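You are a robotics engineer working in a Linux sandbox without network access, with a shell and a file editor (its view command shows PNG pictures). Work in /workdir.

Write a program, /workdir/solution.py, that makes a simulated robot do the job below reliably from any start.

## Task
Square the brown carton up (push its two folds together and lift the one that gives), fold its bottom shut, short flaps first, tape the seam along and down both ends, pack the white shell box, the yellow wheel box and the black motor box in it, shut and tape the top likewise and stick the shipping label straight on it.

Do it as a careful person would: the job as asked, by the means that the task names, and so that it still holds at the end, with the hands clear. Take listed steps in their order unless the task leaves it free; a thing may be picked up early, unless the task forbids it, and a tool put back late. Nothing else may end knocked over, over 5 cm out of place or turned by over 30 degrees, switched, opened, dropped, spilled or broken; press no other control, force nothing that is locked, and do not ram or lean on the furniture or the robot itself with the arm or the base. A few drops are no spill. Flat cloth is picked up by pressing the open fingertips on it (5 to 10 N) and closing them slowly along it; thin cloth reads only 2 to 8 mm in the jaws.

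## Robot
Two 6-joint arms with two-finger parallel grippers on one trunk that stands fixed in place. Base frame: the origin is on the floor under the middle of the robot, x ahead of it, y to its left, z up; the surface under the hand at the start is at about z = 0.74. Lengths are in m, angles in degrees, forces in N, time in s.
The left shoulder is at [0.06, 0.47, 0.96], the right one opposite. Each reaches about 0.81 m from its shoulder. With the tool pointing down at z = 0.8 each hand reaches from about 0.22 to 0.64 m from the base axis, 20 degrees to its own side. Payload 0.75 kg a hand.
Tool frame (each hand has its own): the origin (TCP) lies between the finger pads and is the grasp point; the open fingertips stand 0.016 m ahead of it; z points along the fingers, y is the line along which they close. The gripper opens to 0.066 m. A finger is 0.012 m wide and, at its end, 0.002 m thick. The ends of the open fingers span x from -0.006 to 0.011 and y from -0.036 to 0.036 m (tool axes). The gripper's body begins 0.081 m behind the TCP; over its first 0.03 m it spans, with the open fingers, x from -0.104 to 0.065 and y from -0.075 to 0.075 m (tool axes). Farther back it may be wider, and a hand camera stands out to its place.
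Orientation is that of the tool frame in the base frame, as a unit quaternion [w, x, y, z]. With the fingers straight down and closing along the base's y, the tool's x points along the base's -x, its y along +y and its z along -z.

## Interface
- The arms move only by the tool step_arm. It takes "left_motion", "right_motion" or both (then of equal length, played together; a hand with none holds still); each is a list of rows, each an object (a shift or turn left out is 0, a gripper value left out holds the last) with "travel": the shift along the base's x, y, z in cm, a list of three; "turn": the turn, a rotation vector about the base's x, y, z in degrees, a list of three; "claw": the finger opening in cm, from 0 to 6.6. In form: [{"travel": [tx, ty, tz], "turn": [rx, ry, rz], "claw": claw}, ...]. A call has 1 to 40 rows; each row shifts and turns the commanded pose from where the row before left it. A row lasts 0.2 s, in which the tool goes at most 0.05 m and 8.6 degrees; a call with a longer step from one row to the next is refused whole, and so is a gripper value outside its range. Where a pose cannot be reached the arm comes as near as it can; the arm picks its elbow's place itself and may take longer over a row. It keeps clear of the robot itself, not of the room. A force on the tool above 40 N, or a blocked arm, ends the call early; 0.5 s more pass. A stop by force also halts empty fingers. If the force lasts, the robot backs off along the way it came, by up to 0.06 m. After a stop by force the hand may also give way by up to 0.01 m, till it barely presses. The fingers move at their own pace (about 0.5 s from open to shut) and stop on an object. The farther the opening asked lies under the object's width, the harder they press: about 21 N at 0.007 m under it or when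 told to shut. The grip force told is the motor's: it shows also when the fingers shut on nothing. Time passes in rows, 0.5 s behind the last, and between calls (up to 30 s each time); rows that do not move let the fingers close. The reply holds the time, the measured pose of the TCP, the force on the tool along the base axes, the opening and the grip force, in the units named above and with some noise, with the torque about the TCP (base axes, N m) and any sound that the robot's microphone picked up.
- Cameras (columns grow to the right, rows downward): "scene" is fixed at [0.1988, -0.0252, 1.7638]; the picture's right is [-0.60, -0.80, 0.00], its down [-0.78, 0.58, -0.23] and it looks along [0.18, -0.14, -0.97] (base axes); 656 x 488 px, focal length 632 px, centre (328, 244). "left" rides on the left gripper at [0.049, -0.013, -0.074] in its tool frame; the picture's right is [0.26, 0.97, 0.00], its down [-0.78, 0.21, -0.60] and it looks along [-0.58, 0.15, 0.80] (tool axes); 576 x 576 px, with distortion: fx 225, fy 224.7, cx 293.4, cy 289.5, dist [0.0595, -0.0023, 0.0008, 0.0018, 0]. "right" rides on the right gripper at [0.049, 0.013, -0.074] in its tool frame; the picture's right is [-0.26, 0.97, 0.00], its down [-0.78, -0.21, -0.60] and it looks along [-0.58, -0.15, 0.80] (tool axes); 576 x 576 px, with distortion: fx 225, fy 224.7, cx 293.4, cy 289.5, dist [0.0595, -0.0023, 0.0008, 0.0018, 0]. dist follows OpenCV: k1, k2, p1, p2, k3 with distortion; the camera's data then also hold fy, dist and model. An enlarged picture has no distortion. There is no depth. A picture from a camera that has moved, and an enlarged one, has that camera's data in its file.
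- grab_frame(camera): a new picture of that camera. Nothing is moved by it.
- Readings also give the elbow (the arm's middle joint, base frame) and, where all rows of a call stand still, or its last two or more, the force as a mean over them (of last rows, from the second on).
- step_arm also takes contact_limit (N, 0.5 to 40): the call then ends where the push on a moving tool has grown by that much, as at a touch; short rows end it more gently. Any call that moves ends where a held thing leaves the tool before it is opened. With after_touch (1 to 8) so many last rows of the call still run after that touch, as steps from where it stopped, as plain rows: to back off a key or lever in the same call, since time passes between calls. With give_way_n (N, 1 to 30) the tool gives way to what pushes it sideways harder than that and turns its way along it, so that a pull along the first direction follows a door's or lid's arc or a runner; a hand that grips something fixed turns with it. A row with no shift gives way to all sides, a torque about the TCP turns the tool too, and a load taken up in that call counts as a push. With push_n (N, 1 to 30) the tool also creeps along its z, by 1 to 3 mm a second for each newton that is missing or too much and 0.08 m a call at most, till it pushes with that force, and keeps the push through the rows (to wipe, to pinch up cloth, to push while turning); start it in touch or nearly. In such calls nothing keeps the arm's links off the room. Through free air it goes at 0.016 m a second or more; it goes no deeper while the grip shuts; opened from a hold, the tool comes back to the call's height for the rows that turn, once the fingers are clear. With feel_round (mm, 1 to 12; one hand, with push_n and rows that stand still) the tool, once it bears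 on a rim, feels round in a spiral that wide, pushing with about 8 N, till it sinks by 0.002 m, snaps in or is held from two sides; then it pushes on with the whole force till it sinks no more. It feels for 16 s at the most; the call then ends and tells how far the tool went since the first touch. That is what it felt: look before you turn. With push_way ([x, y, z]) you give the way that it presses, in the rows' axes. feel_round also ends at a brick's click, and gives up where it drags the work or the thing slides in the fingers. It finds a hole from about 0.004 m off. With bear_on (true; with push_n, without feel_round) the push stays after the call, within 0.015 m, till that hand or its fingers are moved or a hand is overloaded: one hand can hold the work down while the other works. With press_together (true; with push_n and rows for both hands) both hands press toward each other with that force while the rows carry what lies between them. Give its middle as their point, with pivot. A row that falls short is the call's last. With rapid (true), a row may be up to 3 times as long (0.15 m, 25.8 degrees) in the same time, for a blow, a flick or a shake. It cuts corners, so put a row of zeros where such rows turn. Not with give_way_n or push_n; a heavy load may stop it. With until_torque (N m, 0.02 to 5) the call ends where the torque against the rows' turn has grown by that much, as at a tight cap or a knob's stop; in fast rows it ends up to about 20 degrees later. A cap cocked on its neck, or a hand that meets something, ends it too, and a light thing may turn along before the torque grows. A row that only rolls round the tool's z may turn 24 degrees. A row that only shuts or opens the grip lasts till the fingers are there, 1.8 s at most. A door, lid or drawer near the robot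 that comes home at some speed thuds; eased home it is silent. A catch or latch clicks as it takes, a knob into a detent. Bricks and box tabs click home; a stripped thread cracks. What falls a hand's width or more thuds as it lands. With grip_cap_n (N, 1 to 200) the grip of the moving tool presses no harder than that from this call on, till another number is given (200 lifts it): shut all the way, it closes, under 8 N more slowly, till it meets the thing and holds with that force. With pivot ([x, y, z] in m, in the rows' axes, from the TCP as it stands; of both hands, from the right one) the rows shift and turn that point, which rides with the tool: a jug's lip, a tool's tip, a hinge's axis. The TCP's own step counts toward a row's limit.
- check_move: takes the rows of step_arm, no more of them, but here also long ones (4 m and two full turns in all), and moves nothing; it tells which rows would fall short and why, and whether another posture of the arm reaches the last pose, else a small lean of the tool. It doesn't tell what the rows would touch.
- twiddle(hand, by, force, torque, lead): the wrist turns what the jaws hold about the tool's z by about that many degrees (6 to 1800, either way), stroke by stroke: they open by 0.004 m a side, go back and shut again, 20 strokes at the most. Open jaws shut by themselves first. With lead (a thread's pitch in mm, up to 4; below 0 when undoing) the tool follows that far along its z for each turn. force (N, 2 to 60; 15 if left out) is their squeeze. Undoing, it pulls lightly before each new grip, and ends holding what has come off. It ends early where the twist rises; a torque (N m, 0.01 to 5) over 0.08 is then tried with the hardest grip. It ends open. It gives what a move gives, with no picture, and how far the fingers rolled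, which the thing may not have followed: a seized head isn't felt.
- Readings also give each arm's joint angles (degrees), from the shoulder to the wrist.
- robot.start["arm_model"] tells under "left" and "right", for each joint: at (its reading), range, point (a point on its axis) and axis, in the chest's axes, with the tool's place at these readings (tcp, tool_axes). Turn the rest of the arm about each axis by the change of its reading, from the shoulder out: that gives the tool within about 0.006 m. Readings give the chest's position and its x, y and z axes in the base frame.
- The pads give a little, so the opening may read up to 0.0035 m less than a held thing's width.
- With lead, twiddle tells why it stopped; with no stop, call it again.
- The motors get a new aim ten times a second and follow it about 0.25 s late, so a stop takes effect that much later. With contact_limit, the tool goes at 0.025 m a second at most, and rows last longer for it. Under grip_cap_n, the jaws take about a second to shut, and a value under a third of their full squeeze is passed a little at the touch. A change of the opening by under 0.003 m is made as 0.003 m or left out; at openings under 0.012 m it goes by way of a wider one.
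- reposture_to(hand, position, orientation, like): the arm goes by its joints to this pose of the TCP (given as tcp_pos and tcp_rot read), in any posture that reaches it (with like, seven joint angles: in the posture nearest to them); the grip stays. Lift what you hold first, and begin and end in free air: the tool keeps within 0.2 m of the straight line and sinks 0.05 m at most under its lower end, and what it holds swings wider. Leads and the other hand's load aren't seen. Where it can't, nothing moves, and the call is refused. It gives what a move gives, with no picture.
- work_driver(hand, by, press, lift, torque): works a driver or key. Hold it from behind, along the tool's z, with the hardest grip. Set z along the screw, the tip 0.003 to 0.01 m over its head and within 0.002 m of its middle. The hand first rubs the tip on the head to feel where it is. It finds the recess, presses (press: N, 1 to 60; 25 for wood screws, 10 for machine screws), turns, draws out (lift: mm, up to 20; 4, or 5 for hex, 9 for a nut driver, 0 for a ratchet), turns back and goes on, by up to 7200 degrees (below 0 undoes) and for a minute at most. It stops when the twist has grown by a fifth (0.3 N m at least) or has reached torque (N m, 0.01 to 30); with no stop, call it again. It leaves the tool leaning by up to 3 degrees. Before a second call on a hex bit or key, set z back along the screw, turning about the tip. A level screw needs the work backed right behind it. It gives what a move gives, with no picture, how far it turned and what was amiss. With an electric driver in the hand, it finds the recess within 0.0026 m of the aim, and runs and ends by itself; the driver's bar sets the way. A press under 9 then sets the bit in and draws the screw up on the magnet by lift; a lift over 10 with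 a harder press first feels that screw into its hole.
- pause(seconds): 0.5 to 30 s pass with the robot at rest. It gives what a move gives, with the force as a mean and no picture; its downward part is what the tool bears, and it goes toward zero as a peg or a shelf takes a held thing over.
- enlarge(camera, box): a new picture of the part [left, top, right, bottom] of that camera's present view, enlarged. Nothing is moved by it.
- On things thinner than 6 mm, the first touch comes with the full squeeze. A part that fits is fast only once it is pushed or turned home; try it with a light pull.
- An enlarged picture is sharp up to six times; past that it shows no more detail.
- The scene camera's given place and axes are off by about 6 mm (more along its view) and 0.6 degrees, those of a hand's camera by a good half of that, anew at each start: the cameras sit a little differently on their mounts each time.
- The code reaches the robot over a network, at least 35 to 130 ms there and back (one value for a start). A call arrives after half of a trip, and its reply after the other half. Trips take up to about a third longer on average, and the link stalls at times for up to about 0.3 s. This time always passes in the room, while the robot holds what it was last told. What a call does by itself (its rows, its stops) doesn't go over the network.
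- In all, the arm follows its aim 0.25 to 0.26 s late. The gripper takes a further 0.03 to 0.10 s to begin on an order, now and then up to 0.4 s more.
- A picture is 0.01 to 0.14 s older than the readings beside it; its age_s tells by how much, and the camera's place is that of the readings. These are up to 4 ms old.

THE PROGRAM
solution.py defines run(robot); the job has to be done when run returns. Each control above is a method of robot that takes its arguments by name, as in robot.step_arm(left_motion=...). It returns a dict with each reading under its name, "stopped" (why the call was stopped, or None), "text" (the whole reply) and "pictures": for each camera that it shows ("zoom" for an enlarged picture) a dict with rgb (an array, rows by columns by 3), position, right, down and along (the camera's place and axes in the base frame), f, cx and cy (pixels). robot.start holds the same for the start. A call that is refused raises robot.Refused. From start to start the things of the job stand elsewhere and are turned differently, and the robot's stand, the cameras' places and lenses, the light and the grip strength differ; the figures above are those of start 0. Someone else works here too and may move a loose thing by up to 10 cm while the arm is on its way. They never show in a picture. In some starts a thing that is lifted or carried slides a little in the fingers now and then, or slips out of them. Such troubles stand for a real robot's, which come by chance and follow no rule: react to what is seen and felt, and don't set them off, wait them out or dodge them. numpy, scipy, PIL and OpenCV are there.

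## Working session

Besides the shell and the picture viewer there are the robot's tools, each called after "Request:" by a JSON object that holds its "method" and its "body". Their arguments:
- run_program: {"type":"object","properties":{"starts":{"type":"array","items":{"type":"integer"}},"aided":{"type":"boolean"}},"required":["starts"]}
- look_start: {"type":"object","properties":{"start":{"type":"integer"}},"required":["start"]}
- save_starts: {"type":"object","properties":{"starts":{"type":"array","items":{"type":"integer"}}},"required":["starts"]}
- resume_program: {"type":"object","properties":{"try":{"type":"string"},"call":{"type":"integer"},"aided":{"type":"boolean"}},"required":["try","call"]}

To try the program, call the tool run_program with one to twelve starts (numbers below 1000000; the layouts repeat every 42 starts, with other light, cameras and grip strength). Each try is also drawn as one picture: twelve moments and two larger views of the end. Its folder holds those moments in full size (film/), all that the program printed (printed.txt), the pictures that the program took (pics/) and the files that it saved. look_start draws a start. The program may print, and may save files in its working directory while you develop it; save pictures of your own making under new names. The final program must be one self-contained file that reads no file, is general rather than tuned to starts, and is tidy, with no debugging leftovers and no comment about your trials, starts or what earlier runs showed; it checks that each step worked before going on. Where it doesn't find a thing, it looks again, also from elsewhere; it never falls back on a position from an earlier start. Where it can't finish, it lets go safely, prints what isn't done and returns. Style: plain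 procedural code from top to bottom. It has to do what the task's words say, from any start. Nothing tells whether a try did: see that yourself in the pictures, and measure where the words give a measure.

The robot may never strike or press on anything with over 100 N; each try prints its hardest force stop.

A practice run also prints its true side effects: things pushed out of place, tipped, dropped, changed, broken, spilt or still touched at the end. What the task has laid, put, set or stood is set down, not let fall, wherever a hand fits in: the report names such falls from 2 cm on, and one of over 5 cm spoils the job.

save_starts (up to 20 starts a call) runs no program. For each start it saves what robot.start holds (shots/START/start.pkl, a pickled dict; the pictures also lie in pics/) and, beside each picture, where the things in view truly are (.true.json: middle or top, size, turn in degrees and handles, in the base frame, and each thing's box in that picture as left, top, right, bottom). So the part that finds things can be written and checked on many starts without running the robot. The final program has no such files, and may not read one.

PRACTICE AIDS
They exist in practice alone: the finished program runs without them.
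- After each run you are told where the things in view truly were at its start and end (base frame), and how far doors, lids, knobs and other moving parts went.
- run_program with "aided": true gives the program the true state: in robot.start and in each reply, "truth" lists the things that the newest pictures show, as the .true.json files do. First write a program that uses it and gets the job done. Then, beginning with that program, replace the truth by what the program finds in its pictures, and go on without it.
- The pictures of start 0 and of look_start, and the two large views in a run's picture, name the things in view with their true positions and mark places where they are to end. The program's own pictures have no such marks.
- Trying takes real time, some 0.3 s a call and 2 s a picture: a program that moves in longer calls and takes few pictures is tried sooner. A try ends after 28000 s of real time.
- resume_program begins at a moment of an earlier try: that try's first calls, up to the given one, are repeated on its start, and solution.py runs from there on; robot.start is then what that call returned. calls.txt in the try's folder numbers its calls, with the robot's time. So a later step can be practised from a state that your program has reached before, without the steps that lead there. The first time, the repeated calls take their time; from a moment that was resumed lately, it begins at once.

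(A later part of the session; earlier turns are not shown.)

Request:
{"method": "run_program", "body": {"starts": [14,5,6,8,11,13,15,17,18,19], "aided": true}}

```text
start 14: the program ran to its end; ended at 138 s after 70 calls; force stops 0; side effects: none; picture: runs/130_start14/film.png
truly, at the start (base frame, m): brown carton middle [0.39, -0.121, 0.742], turned -58.0 degrees; white shell box middle [0.392, 0.086, 0.774], turned -177.0 degrees; brown carton inside top [0.352, -0.145, 0.818], turned -58.0 degrees; yellow wheel box middle [0.31, 0.215, 0.755], turned 171.0 degrees; black motor box middle [0.261, 0.08, 0.758], turned 85.0 degrees; shipping label middle [0.522, 0.175, 0.815], turned -80.0 degrees; brown carton left bottom flap middle [0.3, -0.136, 0.748], turned to 0.0 degrees (shut 90.0, open 0.0); brown carton front bottom flap middle [0.315, -0.168, 0.742], turned to 0.0 degrees (shut 90.0, open 0.0); brown carton left wall middle [0.372, -0.092, 0.748], turned to 2.0 degrees (shut 90.0, open 0.0); brown carton left top flap middle [0.444, -0.047, 0.748], turned to 0.0 degrees (shut 90.0, open 0.0); brown carton back bottom flap middle [0.394, -0.296, 0.751], turned to 0.0 degrees (shut 90.0, open 0.0); brown carton front top flap middle [0.466, -0.074, 0.742], turned to 0.0 degrees (shut 90.0, open 0.0); brown carton back wall middle [0.47, -0.249, 0.751], turned to 178.0 degrees (shut 90.0, open 0.0); label feeder middle [0.559, 0.181, 0.777], turned -80.0 degrees; brown carton back top flap middle [0.545, -0.202, 0.751], turned to 0.0 degrees (shut 90.0, open 0.0)
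truly, at the end (base frame, m): brown carton middle [0.39, -0.121, 0.742], turned -58.0 degrees; white shell box middle [0.392, 0.086, 0.774], turned -177.0 degrees; brown carton inside top [0.352, -0.145, 0.818], turned -58.0 degrees; yellow wheel box middle [0.31, 0.215, 0.755], turned 171.0 degrees; black motor box middle [0.261, 0.08, 0.758], turned 85.0 degrees; shipping label middle [0.522, 0.175, 0.815], turned -80.0 degrees; red tape gun middle [0.491, -0.673, 0.771], turned 169.0 degrees; silver trophy middle [0.395, -0.735, 0.777], turned -99.0 degrees; black prize tray middle [0.544, -0.758, 0.748], turned -86.0 degrees; red tote middle [0.425, 0.47, 0.754], turned -90.0 degrees; clear wheel tube middle [0.443, 0.662, 0.766], turned -92.0 degrees; purple step gauge middle [0.31, 0.709, 0.756], turned -87.0 degrees
truly, parts that move: brown carton left bottom flap turns from 90 (shut) to 0 (open) degrees: 0 at the start, 0 to 0 on the way, 0 at the end; brown carton front bottom flap turns from 90 (shut) to 0 (open) degrees: 0 at the start, 0 to 0 on the way, 0 at the end; brown carton left wall turns from 90 (shut) to 0 (open) degrees: 2 at the start, 2 to 2 on the way, 2 at the end; brown carton left top flap turns from 90 (shut) to 0 (open) degrees: 0 at the start, 0 to 0 on the way, 0 at the end; brown carton back bottom flap turns from 90 (shut) to 0 (open) degrees: 0 at the start, 0 to 0 on the way, 0 at the end; brown carton front top flap turns from 90 (shut) to 0 (open) degrees: 0 at the start, 0 to 0 on the way, 0 at the end; brown carton back wall turns from 90 (shut) to 0 (open) degrees: 178 at the start, 178 to 178 on the way, 178 at the end; brown carton back top flap turns from 90 (shut) to 0 (open) degrees: 0 at the start, 0 to 0 on the way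, 0 at the end
('turn', 0.25, 0) home [343 -530 763]
{'centre': [0.491, -0.673, 0.771], 'yaw': 169.0, 'tilt': 178, 'foot_top_z': [0.736, 0.805], 'handles': [[0.579, -0.708, 0.774]]}
## END call 70 rss 359

start 5: the program ran to its end; ended at 149 s after 75 calls; force stops 0; side effects: none; picture: runs/130_start5/film.png
truly, at the start (base frame, m): brown carton middle [0.451, -0.072, 0.742], turned -71.0 degrees; white shell box middle [0.386, 0.126, 0.774], turned -28.0 degrees; brown carton inside top [0.408, -0.086, 0.818], turned -71.0 degrees; yellow wheel box middle [0.476, 0.252, 0.755], turned 143.0 degrees; black motor box middle [0.359, 0.292, 0.758], turned 179.0 degrees; shipping label middle [0.587, 0.213, 0.815], turned -89.0 degrees; brown carton left bottom flap middle [0.359, -0.066, 0.748], turned to 0.0 degrees (shut 90.0, open 0.0); brown carton front bottom flap middle [0.366, -0.1, 0.742], turned to 0.0 degrees (shut 90.0, open 0.0); brown carton left wall middle [0.439, -0.038, 0.748], turned to 2.0 degrees (shut 90.0, open 0.0); brown carton back bottom flap middle [0.414, -0.242, 0.751], turned to 0.0 degrees (shut 90.0, open 0.0); brown carton left top flap middle [0.52, -0.011, 0.748], turned to 0.0 degrees (shut 90.0, open 0.0); brown carton front top flap middle [0.535, -0.043, 0.742], turned to 0.0 degrees (shut 90.0, open 0.0); brown carton back wall middle [0.499, -0.214, 0.751], turned to 178.0 degrees (shut 90.0, open 0.0); brown carton back top flap middle [0.583, -0.185, 0.751], turned to 0.0 degrees (shut 90.0, open 0.0); label feeder middle [0.625, 0.214, 0.777], turned -89.0 degrees; red tote middle [0.475, 0.52, 0.754], turned -90.0 degrees
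truly, at the end (base frame, m): brown carton middle [0.447, -0.067, 0.742], turned -69.0 degrees; white shell box middle [0.386, 0.126, 0.774], turned -28.0 degrees; brown carton inside top [0.405, -0.083, 0.819], turned -69.0 degrees; yellow wheel box middle [0.476, 0.252, 0.755], turned 143.0 degrees; black motor box middle [0.359, 0.292, 0.758], turned 179.0 degrees; shipping label middle [0.587, 0.213, 0.815], turned -89.0 degrees; red tape gun middle [0.594, -0.619, 0.772], turned 99.0 degrees; black prize tray middle [0.593, -0.71, 0.748], turned -74.0 degrees; silver trophy middle [0.445, -0.685, 0.777], turned -99.0 degrees; gold trophy middle [0.355, -0.685, 0.777], turned -84.0 degrees; red tote middle [0.475, 0.52, 0.754], turned -90.0 degrees
truly, parts that move: brown carton left bottom flap turns from 90 (shut) to 0 (open) degrees: 0 at the start, 0 to 0.4 on the way, 0.4 at the end; brown carton front bottom flap turns from 90 (shut) to 0 (open) degrees: 0 at the start, -0.1 to 0 on the way, -0.1 at the end; brown carton left wall turns from 90 (shut) to 0 (open) degrees: 2 at the start, 2 to 2 on the way, 2 at the end; brown carton back bottom flap turns from 90 (shut) to 0 (open) degrees: 0 at the start, 0 to 0.3 on the way, 0.3 at the end; brown carton left top flap turns from 90 (shut) to 0 (open) degrees: 0 at the start, 0 to 0 on the way, 0 at the end; brown carton front top flap turns from 90 (shut) to 0 (open) degrees: 0 at the start, 0 to 0 on the way, 0 at the end; brown carton back wall turns from 90 (shut) to 0 (open) degrees: 178 at the start, 178 to 178 on the way, 178 at the end; brown carton back top flap turns from 90 (shut) to 0 (open) degrees: 0 at the start, 0 to 0.4 on the way, 0.4 at the end
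('turn', 0.55, 0) home [401 -481 769]
{'centre': [0.594, -0.619, 0.772], 'yaw': 99.0, 'tilt': 2, 'foot_top_z': [0.736, 0.807], 'handles': [[0.625, -0.708, 0.775]]}
## END call 75 rss 354

start 6: the program ran to its end; ended at 133 s after 75 calls; force stops 0; side effects: none; picture: runs/130_start6/film.png
truly, at the start (base frame, m): brown carton middle [0.402, -0.063, 0.742], turned -90.0 degrees; white shell box middle [0.395, 0.139, 0.774], turned 0.0 degrees; brown carton inside top [0.357, -0.063, 0.818], turned -90.0 degrees; yellow wheel box middle [0.418, 0.263, 0.755], turned -145.0 degrees; black motor box middle [0.308, 0.233, 0.758], turned 74.0 degrees; shipping label middle [0.519, 0.257, 0.815], turned -86.0 degrees; brown carton left bottom flap middle [0.317, -0.028, 0.748], turned to 0.0 degrees (shut 90.0, open 0.0); brown carton front bottom flap middle [0.313, -0.063, 0.742], turned to 0.0 degrees (shut 90.0, open 0.0); brown carton left wall middle [0.402, -0.028, 0.748], turned to 2.0 degrees (shut 90.0, open 0.0); brown carton back bottom flap middle [0.313, -0.213, 0.751], turned to 0.0 degrees (shut 90.0, open 0.0); brown carton left top flap middle [0.487, -0.028, 0.748], turned to 0.0 degrees (shut 90.0, open 0.0); brown carton back wall middle [0.402, -0.213, 0.751], turned to 178.0 degrees (shut 90.0, open 0.0); brown carton front top flap middle [0.491, -0.063, 0.742], turned to 0.0 degrees (shut 90.0, open 0.0); brown carton back top flap middle [0.491, -0.213, 0.751], turned to 0.0 degrees (shut 90.0, open 0.0); label feeder middle [0.557, 0.26, 0.777], turned -86.0 degrees; carton leaflet middle [0.738, -0.057, 0.873], turned -98.0 degrees
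truly, at the end (base frame, m): brown carton middle [0.402, -0.063, 0.742], turned -90.0 degrees; white shell box middle [0.395, 0.139, 0.774], turned 0.0 degrees; brown carton inside top [0.357, -0.063, 0.818], turned -90.0 degrees; yellow wheel box middle [0.418, 0.263, 0.755], turned -145.0 degrees; black motor box middle [0.308, 0.233, 0.758], turned 74.0 degrees; shipping label middle [0.519, 0.257, 0.815], turned -86.0 degrees; red tape gun middle [0.55, -0.425, 0.769], turned 172.0 degrees; brown carton right top flap middle [0.487, -0.248, 0.744], turned to -0.0 degrees (shut 90.0, open 0.0); brown carton back top flap middle [0.491, -0.213, 0.751], turned to 0.0 degrees (shut 90.0, open 0.0); brown carton right wall middle [0.402, -0.248, 0.744], turned to 2.0 degrees (shut 90.0, open 0.0); brown carton back wall middle [0.402, -0.213, 0.751], turned to 178.0 degrees (shut 90.0, open 0.0); brown carton right bottom flap middle [0.317, -0.248, 0.744], turned to -0.0 degrees (shut 90.0, open 0.0); red tote middle [0.425, 0.52, 0.754], turned -90.0 degrees; brown carton back bottom flap middle [0.313, -0.213, 0.751], turned to 0.0 degrees (shut 90.0, open 0.0); brown carton front top flap middle [0.491, -0.063, 0.742], turned to 0.0 degrees (shut 90.0, open 0.0); label feeder middle [0.557, 0.26, 0.777], turned -86.0 degrees
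truly, parts that move: brown carton left bottom flap turns from 90 (shut) to 0 (open) degrees: 0 at the start, 0 to 0 on the way, 0 at the end; brown carton front bottom flap turns from 90 (shut) to 0 (open) degrees: 0 at the start, 0 to 0 on the way, 0 at the end; brown carton left wall turns from 90 (shut) to 0 (open) degrees: 2 at the start, 2 to 2 on the way, 2 at the end; brown carton back bottom flap turns from 90 (shut) to 0 (open) degrees: 0 at the start, 0 to 0 on the way, 0 at the end; brown carton left top flap turns from 90 (shut) to 0 (open) degrees: 0 at the start, 0 to 0 on the way, 0 at the end; brown carton back wall turns from 90 (shut) to 0 (open) degrees: 178 at the start, 178 to 178 on the way, 178 at the end; brown carton front top flap turns from 90 (shut) to 0 (open) degrees: 0 at the start, 0 to 0 on the way, 0 at the end; brown carton back top flap turns from 90 (shut) to 0 (open) degrees: 0 at the start, 0 to 0 on the way, 0 at the end
('far', 0.2, 0.917) home [346 -478 770]
{'centre': [0.55, -0.425, 0.769], 'yaw': 172.0, 'tilt': 0, 'foot_top_z': [0.74, 0.798], 'handles': [[0.644, -0.42, 0.769]]}
## END call 75 rss 358

start 8: the program ran to its end; ended at 141 s after 73 calls; force stops 0; side effects: none; picture: runs/130_start8/film.png
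truly, at the start (base frame, m): brown carton middle [0.278, -0.02, 0.742], turned -86.0 degrees; white shell box middle [0.375, 0.16, 0.774], turned -15.0 degrees; brown carton inside top [0.233, -0.023, 0.818], turned -86.0 degrees; yellow wheel box middle [0.389, 0.282, 0.755], turned 78.0 degrees; black motor box middle [0.264, 0.28, 0.758], turned 158.0 degrees; shipping label middle [0.482, 0.296, 0.815], turned -81.0 degrees; brown carton left top flap middle [0.36, 0.022, 0.748], turned to 0.0 degrees (shut 90.0, open 0.0); brown carton front top flap middle [0.366, -0.013, 0.742], turned to 0.0 degrees (shut 90.0, open 0.0); brown carton left wall middle [0.275, 0.015, 0.748], turned to 2.0 degrees (shut 90.0, open 0.0); brown carton back top flap middle [0.378, -0.162, 0.751], turned to 0.0 degrees (shut 90.0, open 0.0); brown carton left bottom flap middle [0.19, 0.009, 0.748], turned to 0.0 degrees (shut 90.0, open 0.0); brown carton front bottom flap middle [0.189, -0.026, 0.742], turned to 0.0 degrees (shut 90.0, open 0.0); brown carton back wall middle [0.289, -0.169, 0.751], turned to 178.0 degrees (shut 90.0, open 0.0); brown carton back bottom flap middle [0.201, -0.176, 0.751], turned to 0.0 degrees (shut 90.0, open 0.0); label feeder middle [0.52, 0.302, 0.777], turned -81.0 degrees; carton leaflet middle [0.741, 0.09, 0.873], turned -94.0 degrees
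truly, at the end (base frame, m): brown carton middle [0.278, -0.02, 0.742], turned -86.0 degrees; white shell box middle [0.375, 0.16, 0.774], turned -15.0 degrees; brown carton inside top [0.233, -0.023, 0.818], turned -86.0 degrees; yellow wheel box middle [0.389, 0.282, 0.755], turned 78.0 degrees; black motor box middle [0.264, 0.28, 0.758], turned 158.0 degrees; shipping label middle [0.482, 0.296, 0.815], turned -81.0 degrees; red tape gun middle [0.568, -0.454, 0.767], turned 167.0 degrees; black prize tray middle [0.485, -0.625, 0.748], turned -90.0 degrees; silver trophy middle [0.345, -0.635, 0.777], turned -99.0 degrees; gold trophy middle [0.255, -0.635, 0.777], turned -84.0 degrees; red tote middle [0.375, 0.57, 0.754], turned -90.0 degrees; brown carton right top flap middle [0.377, -0.197, 0.744], turned to -0.0 degrees (shut 90.0, open 0.0); label feeder middle [0.52, 0.302, 0.777], turned -81.0 degrees; brown carton back top flap middle [0.378, -0.162, 0.751], turned to 0.0 degrees (shut 90.0, open 0.0); brown carton right wall middle [0.292, -0.204, 0.744], turned to 2.0 degrees (shut 90.0, open 0.0)
truly, parts that move: brown carton left top flap turns from 90 (shut) to 0 (open) degrees: 0 at the start, 0 to 0 on the way, 0 at the end; brown carton front top flap turns from 90 (shut) to 0 (open) degrees: 0 at the start, 0 to 0 on the way, 0 at the end; brown carton left wall turns from 90 (shut) to 0 (open) degrees: 2 at the start, 2 to 2 on the way, 2 at the end; brown carton back top flap turns from 90 (shut) to 0 (open) degrees: 0 at the start, 0 to 0 on the way, 0 at the end; brown carton left bottom flap turns from 90 (shut) to 0 (open) degrees: 0 at the start, 0 to 0 on the way, 0 at the end; brown carton front bottom flap turns from 90 (shut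) to 0 (open) degrees: 0 at the start, 0 to 0 on the way, 0 at the end; brown carton back wall turns from 90 (shut) to 0 (open) degrees: 178 at the start, 178 to 178 on the way, 178 at the end; brown carton back bottom flap turns from 90 (shut) to 0 (open) degrees: 0 at the start, 0 to 0 on the way, 0 at the end
('far', 0.4, 0.841) home [297 -423 770]
{'centre': [0.568, -0.454, 0.767], 'yaw': 167.0, 'tilt': 176, 'foot_top_z': [0.727, 0.808], 'handles': [[0.655, -0.492, 0.761]]}
## END call 73 rss 352

start 11: the program ran to its end; ended at 134 s after 73 calls; force stops 0; side effects: none; picture: runs/130_start11/film.png
truly, at the start (base frame, m): brown carton middle [0.43, -0.11, 0.742], turned -90.0 degrees; white shell box middle [0.384, 0.059, 0.774], turned 167.0 degrees; brown carton inside top [0.385, -0.11, 0.818], turned -90.0 degrees; yellow wheel box middle [0.348, 0.155, 0.755], turned -4.0 degrees; black motor box middle [0.347, 0.259, 0.758], turned 74.0 degrees; shipping label middle [0.508, 0.195, 0.815], turned -90.0 degrees; brown carton left bottom flap middle [0.345, -0.075, 0.748], turned to 0.0 degrees (shut 90.0, open 0.0); brown carton front bottom flap middle [0.341, -0.11, 0.742], turned to 0.0 degrees (shut 90.0, open 0.0); brown carton left wall middle [0.43, -0.075, 0.748], turned to 2.0 degrees (shut 90.0, open 0.0); brown carton back bottom flap middle [0.341, -0.26, 0.751], turned to 0.0 degrees (shut 90.0, open 0.0); brown carton back wall middle [0.43, -0.26, 0.751], turned to 178.0 degrees (shut 90.0, open 0.0); brown carton left top flap middle [0.515, -0.075, 0.748], turned to 0.0 degrees (shut 90.0, open 0.0); brown carton front top flap middle [0.519, -0.11, 0.742], turned to 0.0 degrees (shut 90.0, open 0.0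); label feeder middle [0.546, 0.195, 0.777], turned -90.0 degrees; brown carton back top flap middle [0.519, -0.26, 0.751], turned to 0.0 degrees (shut 90.0, open 0.0)
truly, at the end (base frame, m): brown carton middle [0.43, -0.11, 0.742], turned -90.0 degrees; white shell box middle [0.384, 0.059, 0.774], turned 167.0 degrees; brown carton inside top [0.385, -0.11, 0.819], turned -90.0 degrees; yellow wheel box middle [0.348, 0.155, 0.755], turned -4.0 degrees; black motor box middle [0.347, 0.259, 0.758], turned 74.0 degrees; shipping label middle [0.508, 0.195, 0.815], turned -90.0 degrees; red tape gun middle [0.511, -0.464, 0.767], turned 155.0 degrees; brown carton right wall middle [0.43, -0.295, 0.744], turned to 2.0 degrees (shut 90.0, open 0.0); brown carton back top flap middle [0.519, -0.26, 0.751], turned to 0.1 degrees (shut 90.0, open 0.0); brown carton back wall middle [0.43, -0.26, 0.751], turned to 178.0 degrees (shut 90.0, open 0.0); brown carton right bottom flap middle [0.345, -0.295, 0.744], turned to 0.0 degrees (shut 90.0, open 0.0); gold trophy middle [0.305, -0.735, 0.777], turned -84.0 degrees; brown carton back bottom flap middle [0.341, -0.26, 0.751], turned to 0.1 degrees (shut 90.0, open 0.0); red tote middle [0.425, 0.47, 0.754], turned -90.0 degrees; brown carton front top flap middle [0.519, -0.11, 0.742], turned to 0.0 degrees (shut 90.0, open 0.0); clear wheel tube middle [0.443, 0.662, 0.766], turned -92.0 degrees
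truly, parts that move: brown carton left bottom flap turns from 90 (shut) to 0 (open) degrees: 0 at the start, 0 to 0.2 on the way, 0.2 at the end; brown carton front bottom flap turns from 90 (shut) to 0 (open) degrees: 0 at the start, 0 to 0 on the way, -0 at the end; brown carton left wall turns from 90 (shut) to 0 (open) degrees: 2 at the start, 2 to 2 on the way, 2 at the end; brown carton back bottom flap turns from 90 (shut) to 0 (open) degrees: 0 at the start, 0 to 0.1 on the way, 0.1 at the end; brown carton back wall turns from 90 (shut) to 0 (open) degrees: 178 at the start, 178 to 178 on the way, 178 at the end; brown carton left top flap turns from 90 (shut) to 0 (open) degrees: 0 at the start, 0 to 0.2 on the way, 0.2 at the end; brown carton front top flap turns from 90 (shut) to 0 (open) degrees: 0 at the start, 0 to 0 on the way, 0 at the end; brown carton back top flap turns from 90 (shut) to 0 (open) degrees: 0 at the start, 0 to 0.1 on the way, 0.1 at the end
('far', 0.6, 0.917) home [360 -526 768]
{'centre': [0.511, -0.464, 0.767], 'yaw': 155.0, 'tilt': 176, 'foot_top_z': [0.727, 0.808], 'handles': [[0.589, -0.518, 0.761]]}
## END call 73 rss 359

start 13: the program ran to its end; ended at 144 s after 79 calls; force stops 0; side effects: none; picture: runs/130_start13/film.png
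truly, at the start (base frame, m): brown carton middle [0.331, -0.151, 0.742], turned -73.0 degrees; white shell box middle [0.342, 0.071, 0.774], turned -8.0 degrees; brown carton inside top [0.289, -0.164, 0.818], turned -73.0 degrees; yellow wheel box middle [0.328, 0.212, 0.755], turned 46.0 degrees; black motor box middle [0.442, 0.277, 0.758], turned 114.0 degrees; shipping label middle [0.53, 0.102, 0.815], turned -102.0 degrees; brown carton back wall middle [0.376, -0.294, 0.751], turned to 178.0 degrees (shut 90.0, open 0.0); brown carton left wall middle [0.321, -0.117, 0.748], turned to 2.0 degrees (shut 90.0, open 0.0); label feeder middle [0.567, 0.094, 0.777], turned -102.0 degrees; brown carton left top flap middle [0.402, -0.092, 0.748], turned to 0.0 degrees (shut 90.0, open 0.0); brown carton back top flap middle [0.461, -0.267, 0.751], turned to 0.0 degrees (shut 90.0, open 0.0); brown carton front top flap middle [0.416, -0.124, 0.742], turned to 0.0 degrees (shut 90.0, open 0.0); brown carton back bottom flap middle [0.291, -0.32, 0.751], turned to 0.0 degrees (shut 90.0, open 0.0); brown carton front bottom flap middle [0.246, -0.177, 0.742], turned to 0.0 degrees (shut 90.0, open 0.0); brown carton left bottom flap middle [0.24, -0.142, 0.748], turned to 0.0 degrees (shut 90.0, open 0.0); red tape gun middle [0.439, -0.499, 0.769], turned 7.0 degrees
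truly, at the end (base frame, m): brown carton middle [0.331, -0.15, 0.746], turned -73.0 degrees; white shell box middle [0.342, 0.071, 0.774], turned -8.0 degrees; brown carton inside top [0.289, -0.166, 0.822], turned -73.0 degrees; yellow wheel box middle [0.328, 0.212, 0.755], turned 46.0 degrees; black motor box middle [0.442, 0.277, 0.758], turned 114.0 degrees; shipping label middle [0.53, 0.102, 0.815], turned -102.0 degrees; red tape gun middle [0.465, -0.337, 0.796], turned -165.0 degrees; brown carton right wall middle [0.386, -0.327, 0.742], turned to 2.0 degrees (shut 90.0, open 0.0); brown carton right top flap middle [0.467, -0.302, 0.742], turned to 0.2 degrees (shut 90.0, open 0.0); brown carton back wall middle [0.376, -0.294, 0.749], turned to 178.0 degrees (shut 90.0, open 0.0); brown carton back top flap middle [0.461, -0.268, 0.749], turned to 0.2 degrees (shut 90.0, open 0.0); brown carton back bottom flap middle [0.291, -0.32, 0.749], turned to 0.1 degrees (shut 90.0, open 0.0); brown carton front top flap middle [0.416, -0.124, 0.746], turned to 0.1 degrees (shut 90.0, open 0.0); brown carton front bottom flap middle [0.246, -0.177, 0.746], turned to -0.0 degrees (shut 90.0, open 0.0); brown carton left wall middle [0.321, -0.117, 0.753], turned to 2.0 degrees (shut 90.0, open 0.0); brown carton left top flap middle [0.402, -0.092, 0.753], turned to 0.3 degrees (shut 90.0, open 0.0)
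truly, parts that move: brown carton back wall turns from 90 (shut) to 0 (open) degrees: 178 at the start, 178 to 178 on the way, 178 at the end; brown carton left wall turns from 90 (shut) to 0 (open) degrees: 2 at the start, 2 to 2 on the way, 2 at the end; brown carton left top flap turns from 90 (shut) to 0 (open) degrees: 0 at the start, 0 to 0.3 on the way, 0.3 at the end; brown carton back top flap turns from 90 (shut) to 0 (open) degrees: 0 at the start, 0 to 0.2 on the way, 0.2 at the end; brown carton front top flap turns from 90 (shut) to 0 (open) degrees: 0 at the start, 0 to 0.1 on the way, 0.1 at the end; brown carton back bottom flap turns from 90 (shut) to 0 (open) degrees: 0 at the start, 0 to 0.1 on the way, 0.1 at the end; brown carton front bottom flap turns from 90 (shut) to 0 (open) degrees: 0 at the start, 0 to 0 on the way, -0 at the end; brown carton left bottom flap turns from 90 (shut) to 0 (open) degrees: 0 at the start, 0 to 0.3 on the way, 0.3 at the end
('far', 0.8, 0.841) home [355 -526 768]
{'centre': [0.465, -0.337, 0.796], 'yaw': -165.0, 'tilt': 92, 'foot_top_z': [0.677, 0.916], 'handles': [[0.555, -0.314, 0.775]]}
## END call 79 rss 360

start 15: the program ran to its end; ended at 144 s after 74 calls; force stops 0; side effects: none; picture: runs/130_start15/film.png
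truly, at the start (base frame, m): brown carton middle [0.292, -0.198, 0.742], turned -81.0 degrees; white shell box middle [0.438, -0.007, 0.774], turned -23.0 degrees; brown carton inside top [0.248, -0.205, 0.818], turned -81.0 degrees; yellow wheel box middle [0.26, 0.019, 0.755], turned -168.0 degrees; black motor box middle [0.276, 0.169, 0.758], turned -52.0 degrees; shipping label middle [0.454, 0.152, 0.815], turned -82.0 degrees; brown carton left top flap middle [0.371, -0.151, 0.748], turned to 0.0 degrees (shut 90.0, open 0.0); brown carton front top flap middle [0.38, -0.185, 0.742], turned to 0.0 degrees (shut 90.0, open 0.0); brown carton left wall middle [0.287, -0.164, 0.748], turned to 2.0 degrees (shut 90.0, open 0.0); brown carton back top flap middle [0.403, -0.333, 0.751], turned to 0.0 degrees (shut 90.0, open 0.0); brown carton back wall middle [0.315, -0.346, 0.751], turned to 178.0 degrees (shut 90.0, open 0.0); brown carton left bottom flap middle [0.203, -0.177, 0.748], turned to 0.0 degrees (shut 90.0, open 0.0); brown carton front bottom flap middle [0.204, -0.212, 0.742], turned to 0.0 degrees (shut 90.0, open 0.0); brown carton back bottom flap middle [0.227, -0.36, 0.751], turned to 0.0 degrees (shut 90.0, open 0.0); label feeder middle [0.491, 0.158, 0.777], turned -82.0 degrees; red tape gun middle [0.389, -0.549, 0.769], turned 7.0 degrees
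truly, at the end (base frame, m): brown carton middle [0.27, -0.184, 0.742], turned -90.0 degrees; white shell box middle [0.438, -0.007, 0.774], turned -23.0 degrees; brown carton inside top [0.226, -0.185, 0.819], turned -90.0 degrees; yellow wheel box middle [0.26, 0.019, 0.755], turned -168.0 degrees; black motor box middle [0.276, 0.169, 0.758], turned -52.0 degrees; shipping label middle [0.454, 0.152, 0.815], turned -82.0 degrees; red tape gun middle [0.748, -0.403, 0.769], turned 119.0 degrees; red tote middle [0.375, 0.42, 0.754], turned -90.0 degrees; brown carton back top flap middle [0.361, -0.333, 0.751], turned to 0.7 degrees (shut 90.0, open 0.0); clear wheel tube middle [0.393, 0.612, 0.766], turned -92.0 degrees; black prize tray middle [0.485, -0.775, 0.748], turned -90.0 degrees; purple step gauge middle [0.26, 0.659, 0.756], turned -87.0 degrees; carton leaflet middle [0.719, -0.042, 0.873], turned -90.0 degrees; blue cleaner bottle middle [0.402, 0.672, 0.778], turned -87.0 degrees; green battery tin middle [0.325, 0.706, 0.759], turned -95.0 degrees
truly, parts that move: brown carton left top flap turns from 90 (shut) to 0 (open) degrees: 0 at the start, -0.2 to 0 on the way, -0.2 at the end; brown carton front top flap turns from 90 (shut) to 0 (open) degrees: 0 at the start, 0 to 0.4 on the way, 0.4 at the end; brown carton left wall turns from 90 (shut) to 0 (open) degrees: 2 at the start, 2 to 2 on the way, 2 at the end; brown carton back top flap turns from 90 (shut) to 0 (open) degrees: 0 at the start, 0 to 0.7 on the way, 0.7 at the end; brown carton back wall turns from 90 (shut) to 0 (open) degrees: 178 at the start, 178 to 178 on the way, 178 at the end; brown carton left bottom flap turns from 90 (shut) to 0 (open) degrees: 0 at the start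, 0 to 0.4 on the way, 0.4 at the end; brown carton front bottom flap turns from 90 (shut) to 0 (open) degrees: 0 at the start, -0.1 to 0 on the way, -0.1 at the end; brown carton back bottom flap turns from 90 (shut) to 0 (open) degrees: 0 at the start, 0 to 0.2 on the way, 0.2 at the end
('far', 0.95, 0.917) home [298 -577 769]
{'centre': [0.748, -0.403, 0.769], 'yaw': 119.0, 'tilt': 0, 'foot_top_z': [0.74, 0.798], 'handles': [[0.808, -0.476, 0.769]]}
## END call 74 rss 352

start 17: the program ran to its end; ended at 145 s after 78 calls; force stops 0; side effects: none; picture: runs/130_start17/film.png
truly, at the start (base frame, m): brown carton middle [0.38, -0.06, 0.742], turned -90.0 degrees; white shell box middle [0.429, 0.095, 0.774], turned 179.0 degrees; brown carton inside top [0.335, -0.06, 0.818], turned -90.0 degrees; yellow wheel box middle [0.312, 0.165, 0.755], turned 163.0 degrees; black motor box middle [0.283, 0.341, 0.758], turned -175.0 degrees; shipping label middle [0.458, 0.245, 0.815], turned -90.0 degrees; brown carton left wall middle [0.38, -0.025, 0.748], turned to 2.0 degrees (shut 90.0, open 0.0); brown carton left bottom flap middle [0.295, -0.025, 0.748], turned to 0.0 degrees (shut 90.0, open 0.0); brown carton front bottom flap middle [0.291, -0.06, 0.742], turned to 0.0 degrees (shut 90.0, open 0.0); brown carton back wall middle [0.38, -0.21, 0.751], turned to 178.0 degrees (shut 90.0, open 0.0); brown carton back bottom flap middle [0.291, -0.21, 0.751], turned to 0.0 degrees (shut 90.0, open 0.0); label feeder middle [0.496, 0.245, 0.777], turned -90.0 degrees; brown carton left top flap middle [0.465, -0.025, 0.748], turned to 0.0 degrees (shut 90.0, open 0.0); brown carton front top flap middle [0.469, -0.06, 0.742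], turned to 0.0 degrees (shut 90.0, open 0.0); brown carton back top flap middle [0.469, -0.21, 0.751], turned to 0.0 degrees (shut 90.0, open 0.0); carton leaflet middle [0.699, 0.04, 0.873], turned -90.0 degrees
truly, at the end (base frame, m): brown carton middle [0.375, -0.047, 0.745], turned -85.0 degrees; white shell box middle [0.429, 0.096, 0.774], turned -179.0 degrees; brown carton inside top [0.33, -0.053, 0.822], turned -85.0 degrees; yellow wheel box middle [0.312, 0.165, 0.755], turned 163.0 degrees; black motor box middle [0.283, 0.341, 0.758], turned -175.0 degrees; shipping label middle [0.458, 0.245, 0.815], turned -90.0 degrees; red tape gun middle [0.283, -0.402, 0.767], turned 94.0 degrees; brown carton back bottom flap middle [0.3, -0.204, 0.749], turned to 0.4 degrees (shut 90.0, open 0.0); brown carton right wall middle [0.392, -0.231, 0.742], turned to 2.0 degrees (shut 90.0, open 0.0); brown carton back wall middle [0.389, -0.196, 0.75], turned to 178.0 degrees (shut 90.0, open 0.0); brown carton right top flap middle [0.477, -0.223, 0.742], turned to 0.3 degrees (shut 90.0, open 0.0); red tote middle [0.375, 0.52, 0.754], turned -90.0 degrees; brown carton back top flap middle [0.477, -0.187, 0.75], turned to 0.1 degrees (shut 90.0, open 0.0); label feeder middle [0.496, 0.245, 0.777], turned -90.0 degrees; brown carton front bottom flap middle [0.286, -0.055, 0.746], turned to 0.7 degrees (shut 90.0, open 0.0); clear wheel tube middle [0.393, 0.712, 0.766], turned -92.0 degrees
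truly, parts that move: brown carton left wall turns from 90 (shut) to 0 (open) degrees: 2 at the start, 2 to 2 on the way, 2 at the end; brown carton left bottom flap turns from 90 (shut) to 0 (open) degrees: 0 at the start, -0.7 to 0 on the way, -0.7 at the end; brown carton front bottom flap turns from 90 (shut) to 0 (open) degrees: 0 at the start, 0 to 0.7 on the way, 0.7 at the end; brown carton back wall turns from 90 (shut) to 0 (open) degrees: 178 at the start, 178 to 178 on the way, 178 at the end; brown carton back bottom flap turns from 90 (shut) to 0 (open) degrees: 0 at the start, 0 to 0.4 on the way, 0.4 at the end; brown carton left top flap turns from 90 (shut) to 0 (open) degrees: 0 at the start, 0 to 0 on the way, 0 at the end; brown carton front top flap turns from 90 (shut) to 0 (open) degrees: 0 at the start, 0 to 0.1 on the way, 0.1 at the end; brown carton back top flap turns from 90 (shut) to 0 (open) degrees: 0 at the start, 0 to 0.1 on the way, 0.1 at the end
('back', 0.25, 0.841) home [298 -478 770]
{'centre': [0.283, -0.402, 0.767], 'yaw': 94.0, 'tilt': 176, 'foot_top_z': [0.727, 0.808], 'handles': [[0.272, -0.496, 0.761]]}
## END call 78 rss 360

start 18: the program ran to its end; ended at 147 s after 79 calls; force stops 0; side effects: none; picture: runs/130_start18/film.png
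truly, at the start (base frame, m): brown carton middle [0.386, -0.206, 0.742], turned -68.0 degrees; white shell box middle [0.466, -0.002, 0.774], turned 0.0 degrees; brown carton inside top [0.344, -0.222, 0.818], turned -68.0 degrees; yellow wheel box middle [0.309, 0.065, 0.755], turned 26.0 degrees; black motor box middle [0.284, 0.186, 0.758], turned 110.0 degrees; shipping label middle [0.431, 0.138, 0.815], turned -78.0 degrees; brown carton back wall middle [0.441, -0.345, 0.751], turned to 178.0 degrees (shut 90.0, open 0.0); brown carton back top flap middle [0.524, -0.312, 0.751], turned to 0.0 degrees (shut 90.0, open 0.0); brown carton back bottom flap middle [0.359, -0.378, 0.751], turned to 0.0 degrees (shut 90.0, open 0.0); label feeder middle [0.468, 0.146, 0.777], turned -78.0 degrees; red tape gun middle [0.389, -0.549, 0.769], turned 7.0 degrees; brown carton front top flap middle [0.468, -0.173, 0.742], turned to 0.0 degrees (shut 90.0, open 0.0); brown carton left wall middle [0.373, -0.173, 0.748], turned to 2.0 degrees (shut 90.0, open 0.0); brown carton front bottom flap middle [0.303, -0.239, 0.742], turned to 0.0 degrees (shut 90.0, open 0.0); brown carton left top flap middle [0.451, -0.142, 0.748], turned to 0.0 degrees (shut 90.0, open 0.0); brown carton left bottom flap middle [0.294, -0.205, 0.748], turned to 0.0 degrees (shut 90.0, open 0.0)
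truly, at the end (base frame, m): brown carton middle [0.388, -0.185, 0.742], turned -58.0 degrees; white shell box middle [0.466, -0.001, 0.774], turned 0.0 degrees; brown carton inside top [0.35, -0.209, 0.818], turned -58.0 degrees; yellow wheel box middle [0.309, 0.065, 0.755], turned 26.0 degrees; black motor box middle [0.284, 0.186, 0.758], turned 110.0 degrees; shipping label middle [0.431, 0.138, 0.815], turned -78.0 degrees; red tape gun middle [0.416, -0.512, 0.789], turned 134.0 degrees; brown carton back bottom flap middle [0.39, -0.36, 0.751], turned to 0.5 degrees (shut 90.0, open 0.0); brown carton right wall middle [0.484, -0.343, 0.744], turned to 2.0 degrees (shut 90.0, open 0.0); brown carton back wall middle [0.466, -0.313, 0.751], turned to 178.0 degrees (shut 90.0, open 0.0); red tote middle [0.375, 0.42, 0.754], turned -90.0 degrees; brown carton back top flap middle [0.542, -0.267, 0.752], turned to -1.0 degrees (shut 90.0, open 0.0); brown carton front bottom flap middle [0.312, -0.232, 0.742], turned to 0.5 degrees (shut 90.0, open 0.0); clear wheel tube middle [0.393, 0.612, 0.766], turned -92.0 degrees; brown carton left bottom flap middle [0.297, -0.2, 0.748], turned to -0.1 degrees (shut 90.0, open 0.0); purple step gauge middle [0.26, 0.659, 0.756], turned -87.0 degrees
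truly, parts that move: brown carton back wall turns from 90 (shut) to 0 (open) degrees: 178 at the start, 178 to 178 on the way, 178 at the end; brown carton back top flap turns from 90 (shut) to 0 (open) degrees: 0 at the start, -1 to 0 on the way, -1 at the end; brown carton back bottom flap turns from 90 (shut) to 0 (open) degrees: 0 at the start, 0 to 0.5 on the way, 0.5 at the end; brown carton front top flap turns from 90 (shut) to 0 (open) degrees: 0 at the start, 0 to 0.2 on the way, 0.2 at the end; brown carton left wall turns from 90 (shut) to 0 (open) degrees: 2 at the start, 2 to 2 on the way, 2 at the end; brown carton front bottom flap turns from 90 (shut) to 0 (open) degrees: 0 at the start, 0 to 0.5 on the way, 0.5 at the end; brown carton left top flap turns from 90 (shut) to 0 (open) degrees: 0 at the start, 0 to 0.2 on the way, 0.2 at the end; brown carton left bottom flap turns from 90 (shut) to 0 (open) degrees: 0 at the start, -0.1 to 0 on the way, -0.1 at the end
('back', 0.5, 0.917) home [305 -576 770]
{'centre': [0.416, -0.512, 0.789], 'yaw': 134.0, 'tilt': 90, 'foot_top_z': [0.676, 0.903], 'handles': [[0.481, -0.579, 0.772]]}
## END call 79 rss 355

start 19: the program ran to its end; ended at 138 s after 73 calls; force stops 0; side effects: none; picture: runs/130_start19/film.png
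truly, at the start (base frame, m): brown carton middle [0.42, -0.207, 0.742], turned -97.0 degrees; white shell box middle [0.414, -0.018, 0.774], turned -8.0 degrees; brown carton inside top [0.376, -0.202, 0.818], turned -97.0 degrees; yellow wheel box middle [0.259, -0.031, 0.755], turned 23.0 degrees; black motor box middle [0.329, 0.097, 0.758], turned -133.0 degrees; shipping label middle [0.473, 0.102, 0.815], turned -83.0 degrees; label feeder middle [0.511, 0.107, 0.777], turned -83.0 degrees; brown carton left bottom flap middle [0.34, -0.162, 0.748], turned to 0.0 degrees (shut 90.0, open 0.0); brown carton left wall middle [0.424, -0.172, 0.748], turned to 2.0 degrees (shut 90.0, open 0.0); brown carton back wall middle [0.403, -0.356, 0.751], turned to 178.0 degrees (shut 90.0, open 0.0); brown carton back bottom flap middle [0.315, -0.346, 0.751], turned to 0.0 degrees (shut 90.0, open 0.0); brown carton front bottom flap middle [0.332, -0.197, 0.742], turned to 0.0 degrees (shut 90.0, open 0.0); brown carton back top flap middle [0.491, -0.366, 0.751], turned to 0.0 degrees (shut 90.0, open 0.0); red tote middle [0.375, 0.37, 0.754], turned -90.0 degrees; brown carton left top flap middle [0.509, -0.181, 0.748], turned to 0.0 degrees (shut 90.0, open 0.0); brown carton front top flap middle [0.508, -0.217, 0.742], turned to 0.0 degrees (shut 90.0, open 0.0)
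truly, at the end (base frame, m): brown carton middle [0.42, -0.207, 0.742], turned -97.0 degrees; white shell box middle [0.414, -0.018, 0.774], turned -8.0 degrees; brown carton inside top [0.376, -0.202, 0.818], turned -97.0 degrees; yellow wheel box middle [0.259, -0.031, 0.755], turned 23.0 degrees; black motor box middle [0.329, 0.097, 0.758], turned -133.0 degrees; shipping label middle [0.473, 0.102, 0.815], turned -83.0 degrees; red tote middle [0.375, 0.37, 0.754], turned -90.0 degrees; clear wheel tube middle [0.393, 0.562, 0.766], turned -92.0 degrees; purple step gauge middle [0.26, 0.609, 0.756], turned -87.0 degrees; blue cleaner bottle middle [0.402, 0.622, 0.778], turned -87.0 degrees; green battery tin middle [0.325, 0.656, 0.759], turned -95.0 degrees; yellow oil bottle middle [0.395, 0.68, 0.781], turned -93.0 degrees
truly, parts that move: brown carton left bottom flap turns from 90 (shut) to 0 (open) degrees: 0 at the start, 0 to 0 on the way, 0 at the end; brown carton left wall turns from 90 (shut) to 0 (open) degrees: 2 at the start, 2 to 2 on the way, 2 at the end; brown carton back wall turns from 90 (shut) to 0 (open) degrees: 178 at the start, 178 to 178 on the way, 178 at the end; brown carton back bottom flap turns from 90 (shut) to 0 (open) degrees: 0 at the start, 0 to 0 on the way, 0 at the end; brown carton front bottom flap turns from 90 (shut) to 0 (open) degrees: 0 at the start, 0 to 0 on the way, 0 at the end; brown carton back top flap turns from 90 (shut) to 0 (open) degrees: 0 at the start, 0 to 0 on the way, 0 at the end; brown carton left top flap turns from 90 (shut) to 0 (open) degrees: 0 at the start, 0 to 0 on the way, 0 at the end; brown carton front top flap turns from 90 (shut) to 0 (open) degrees: 0 at the start, 0 to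 0 on the way, 0 at the end
('back', 0.75, 0.841) home [298 -626 765]
{'centre': [0.362, -0.636, 1.05], 'yaw': -173.0, 'tilt': 48, 'foot_top_z': [0.916, 1.184], 'handles': [[0.422, -0.612, 1.12]]}
## END call 73 rss 355
```

```bash
cd /workdir; ls dev; wc -l dev/*.py | tail -40; cat dev/mk.sh; cat dev/b.sh; cat dev/x.py | head -5
```

```text
b.sh
boxes.py
cal.py
calt.py
close.py
core.py
dbg.py
drv.py
dry.py
fake.py
find.py
fit.py
flat.py
flip.py
gaps.py
geo.py
gundbg.py
ident.py
ik.py
job.py
kin.py
label.py
lg.sh
logs.py
look.py
looks.py
mk.sh
mon.sh
out
pack.py
plan.py
pt.py
ra.py
rc.py
rd.py
shapes.py
sheet.py
spy.py
stubs.py
t.py
tape.py
tools.py
v.sh
x.py
x_close.py
x_tape.py
   140 dev/cal.py
    22 dev/calt.py
   113 dev/close.py
   333 dev/core.py
   194 dev/dbg.py
    16 dev/drv.py
    71 dev/dry.py
    55 dev/fake.py
   173 dev/find.py
   137 dev/fit.py
   156 dev/flat.py
    35 dev/flip.py
    22 dev/gaps.py
    56 dev/geo.py
    21 dev/gundbg.py
    23 dev/ident.py
     9 dev/ik.py
   270 dev/job.py
    58 dev/kin.py
    43 dev/label.py
    21 dev/logs.py
    38 dev/look.py
    16 dev/looks.py
    54 dev/pack.py
    95 dev/plan.py
    12 dev/pt.py
    11 dev/ra.py
     9 dev/rc.py
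    11 dev/rd.py
    69 dev/shapes.py
    15 dev/sheet.py
   122 dev/spy.py
    81 dev/stubs.py
     4 dev/t.py
   233 dev/tape.py
    30 dev/tools.py
    24 dev/x.py
    19 dev/x_close.py
    41 dev/x_tape.py
  2939 total
#!/bin/bash
# usage: mk.sh parts...   -> solution.py
cd /workdir; out=solution.py; : > $out
for p in "$@"; do cat dev/$p.py >> $out; echo >> $out; done
python3 -c "import ast;ast.parse(open('/workdir/solution.py').read())"
#!/bin/bash
cd /workdir; bash dev/mk.sh core kin plan close cal look fit boxes flat shapes find tape flip pack label job dbg spy x
TAIL=3; LIMIT=1400
def gun_truth():
    for cam in ("scene","right"):
        _raw_view(cam); t=fresh("red tape gun",1)
        if t: return t
```

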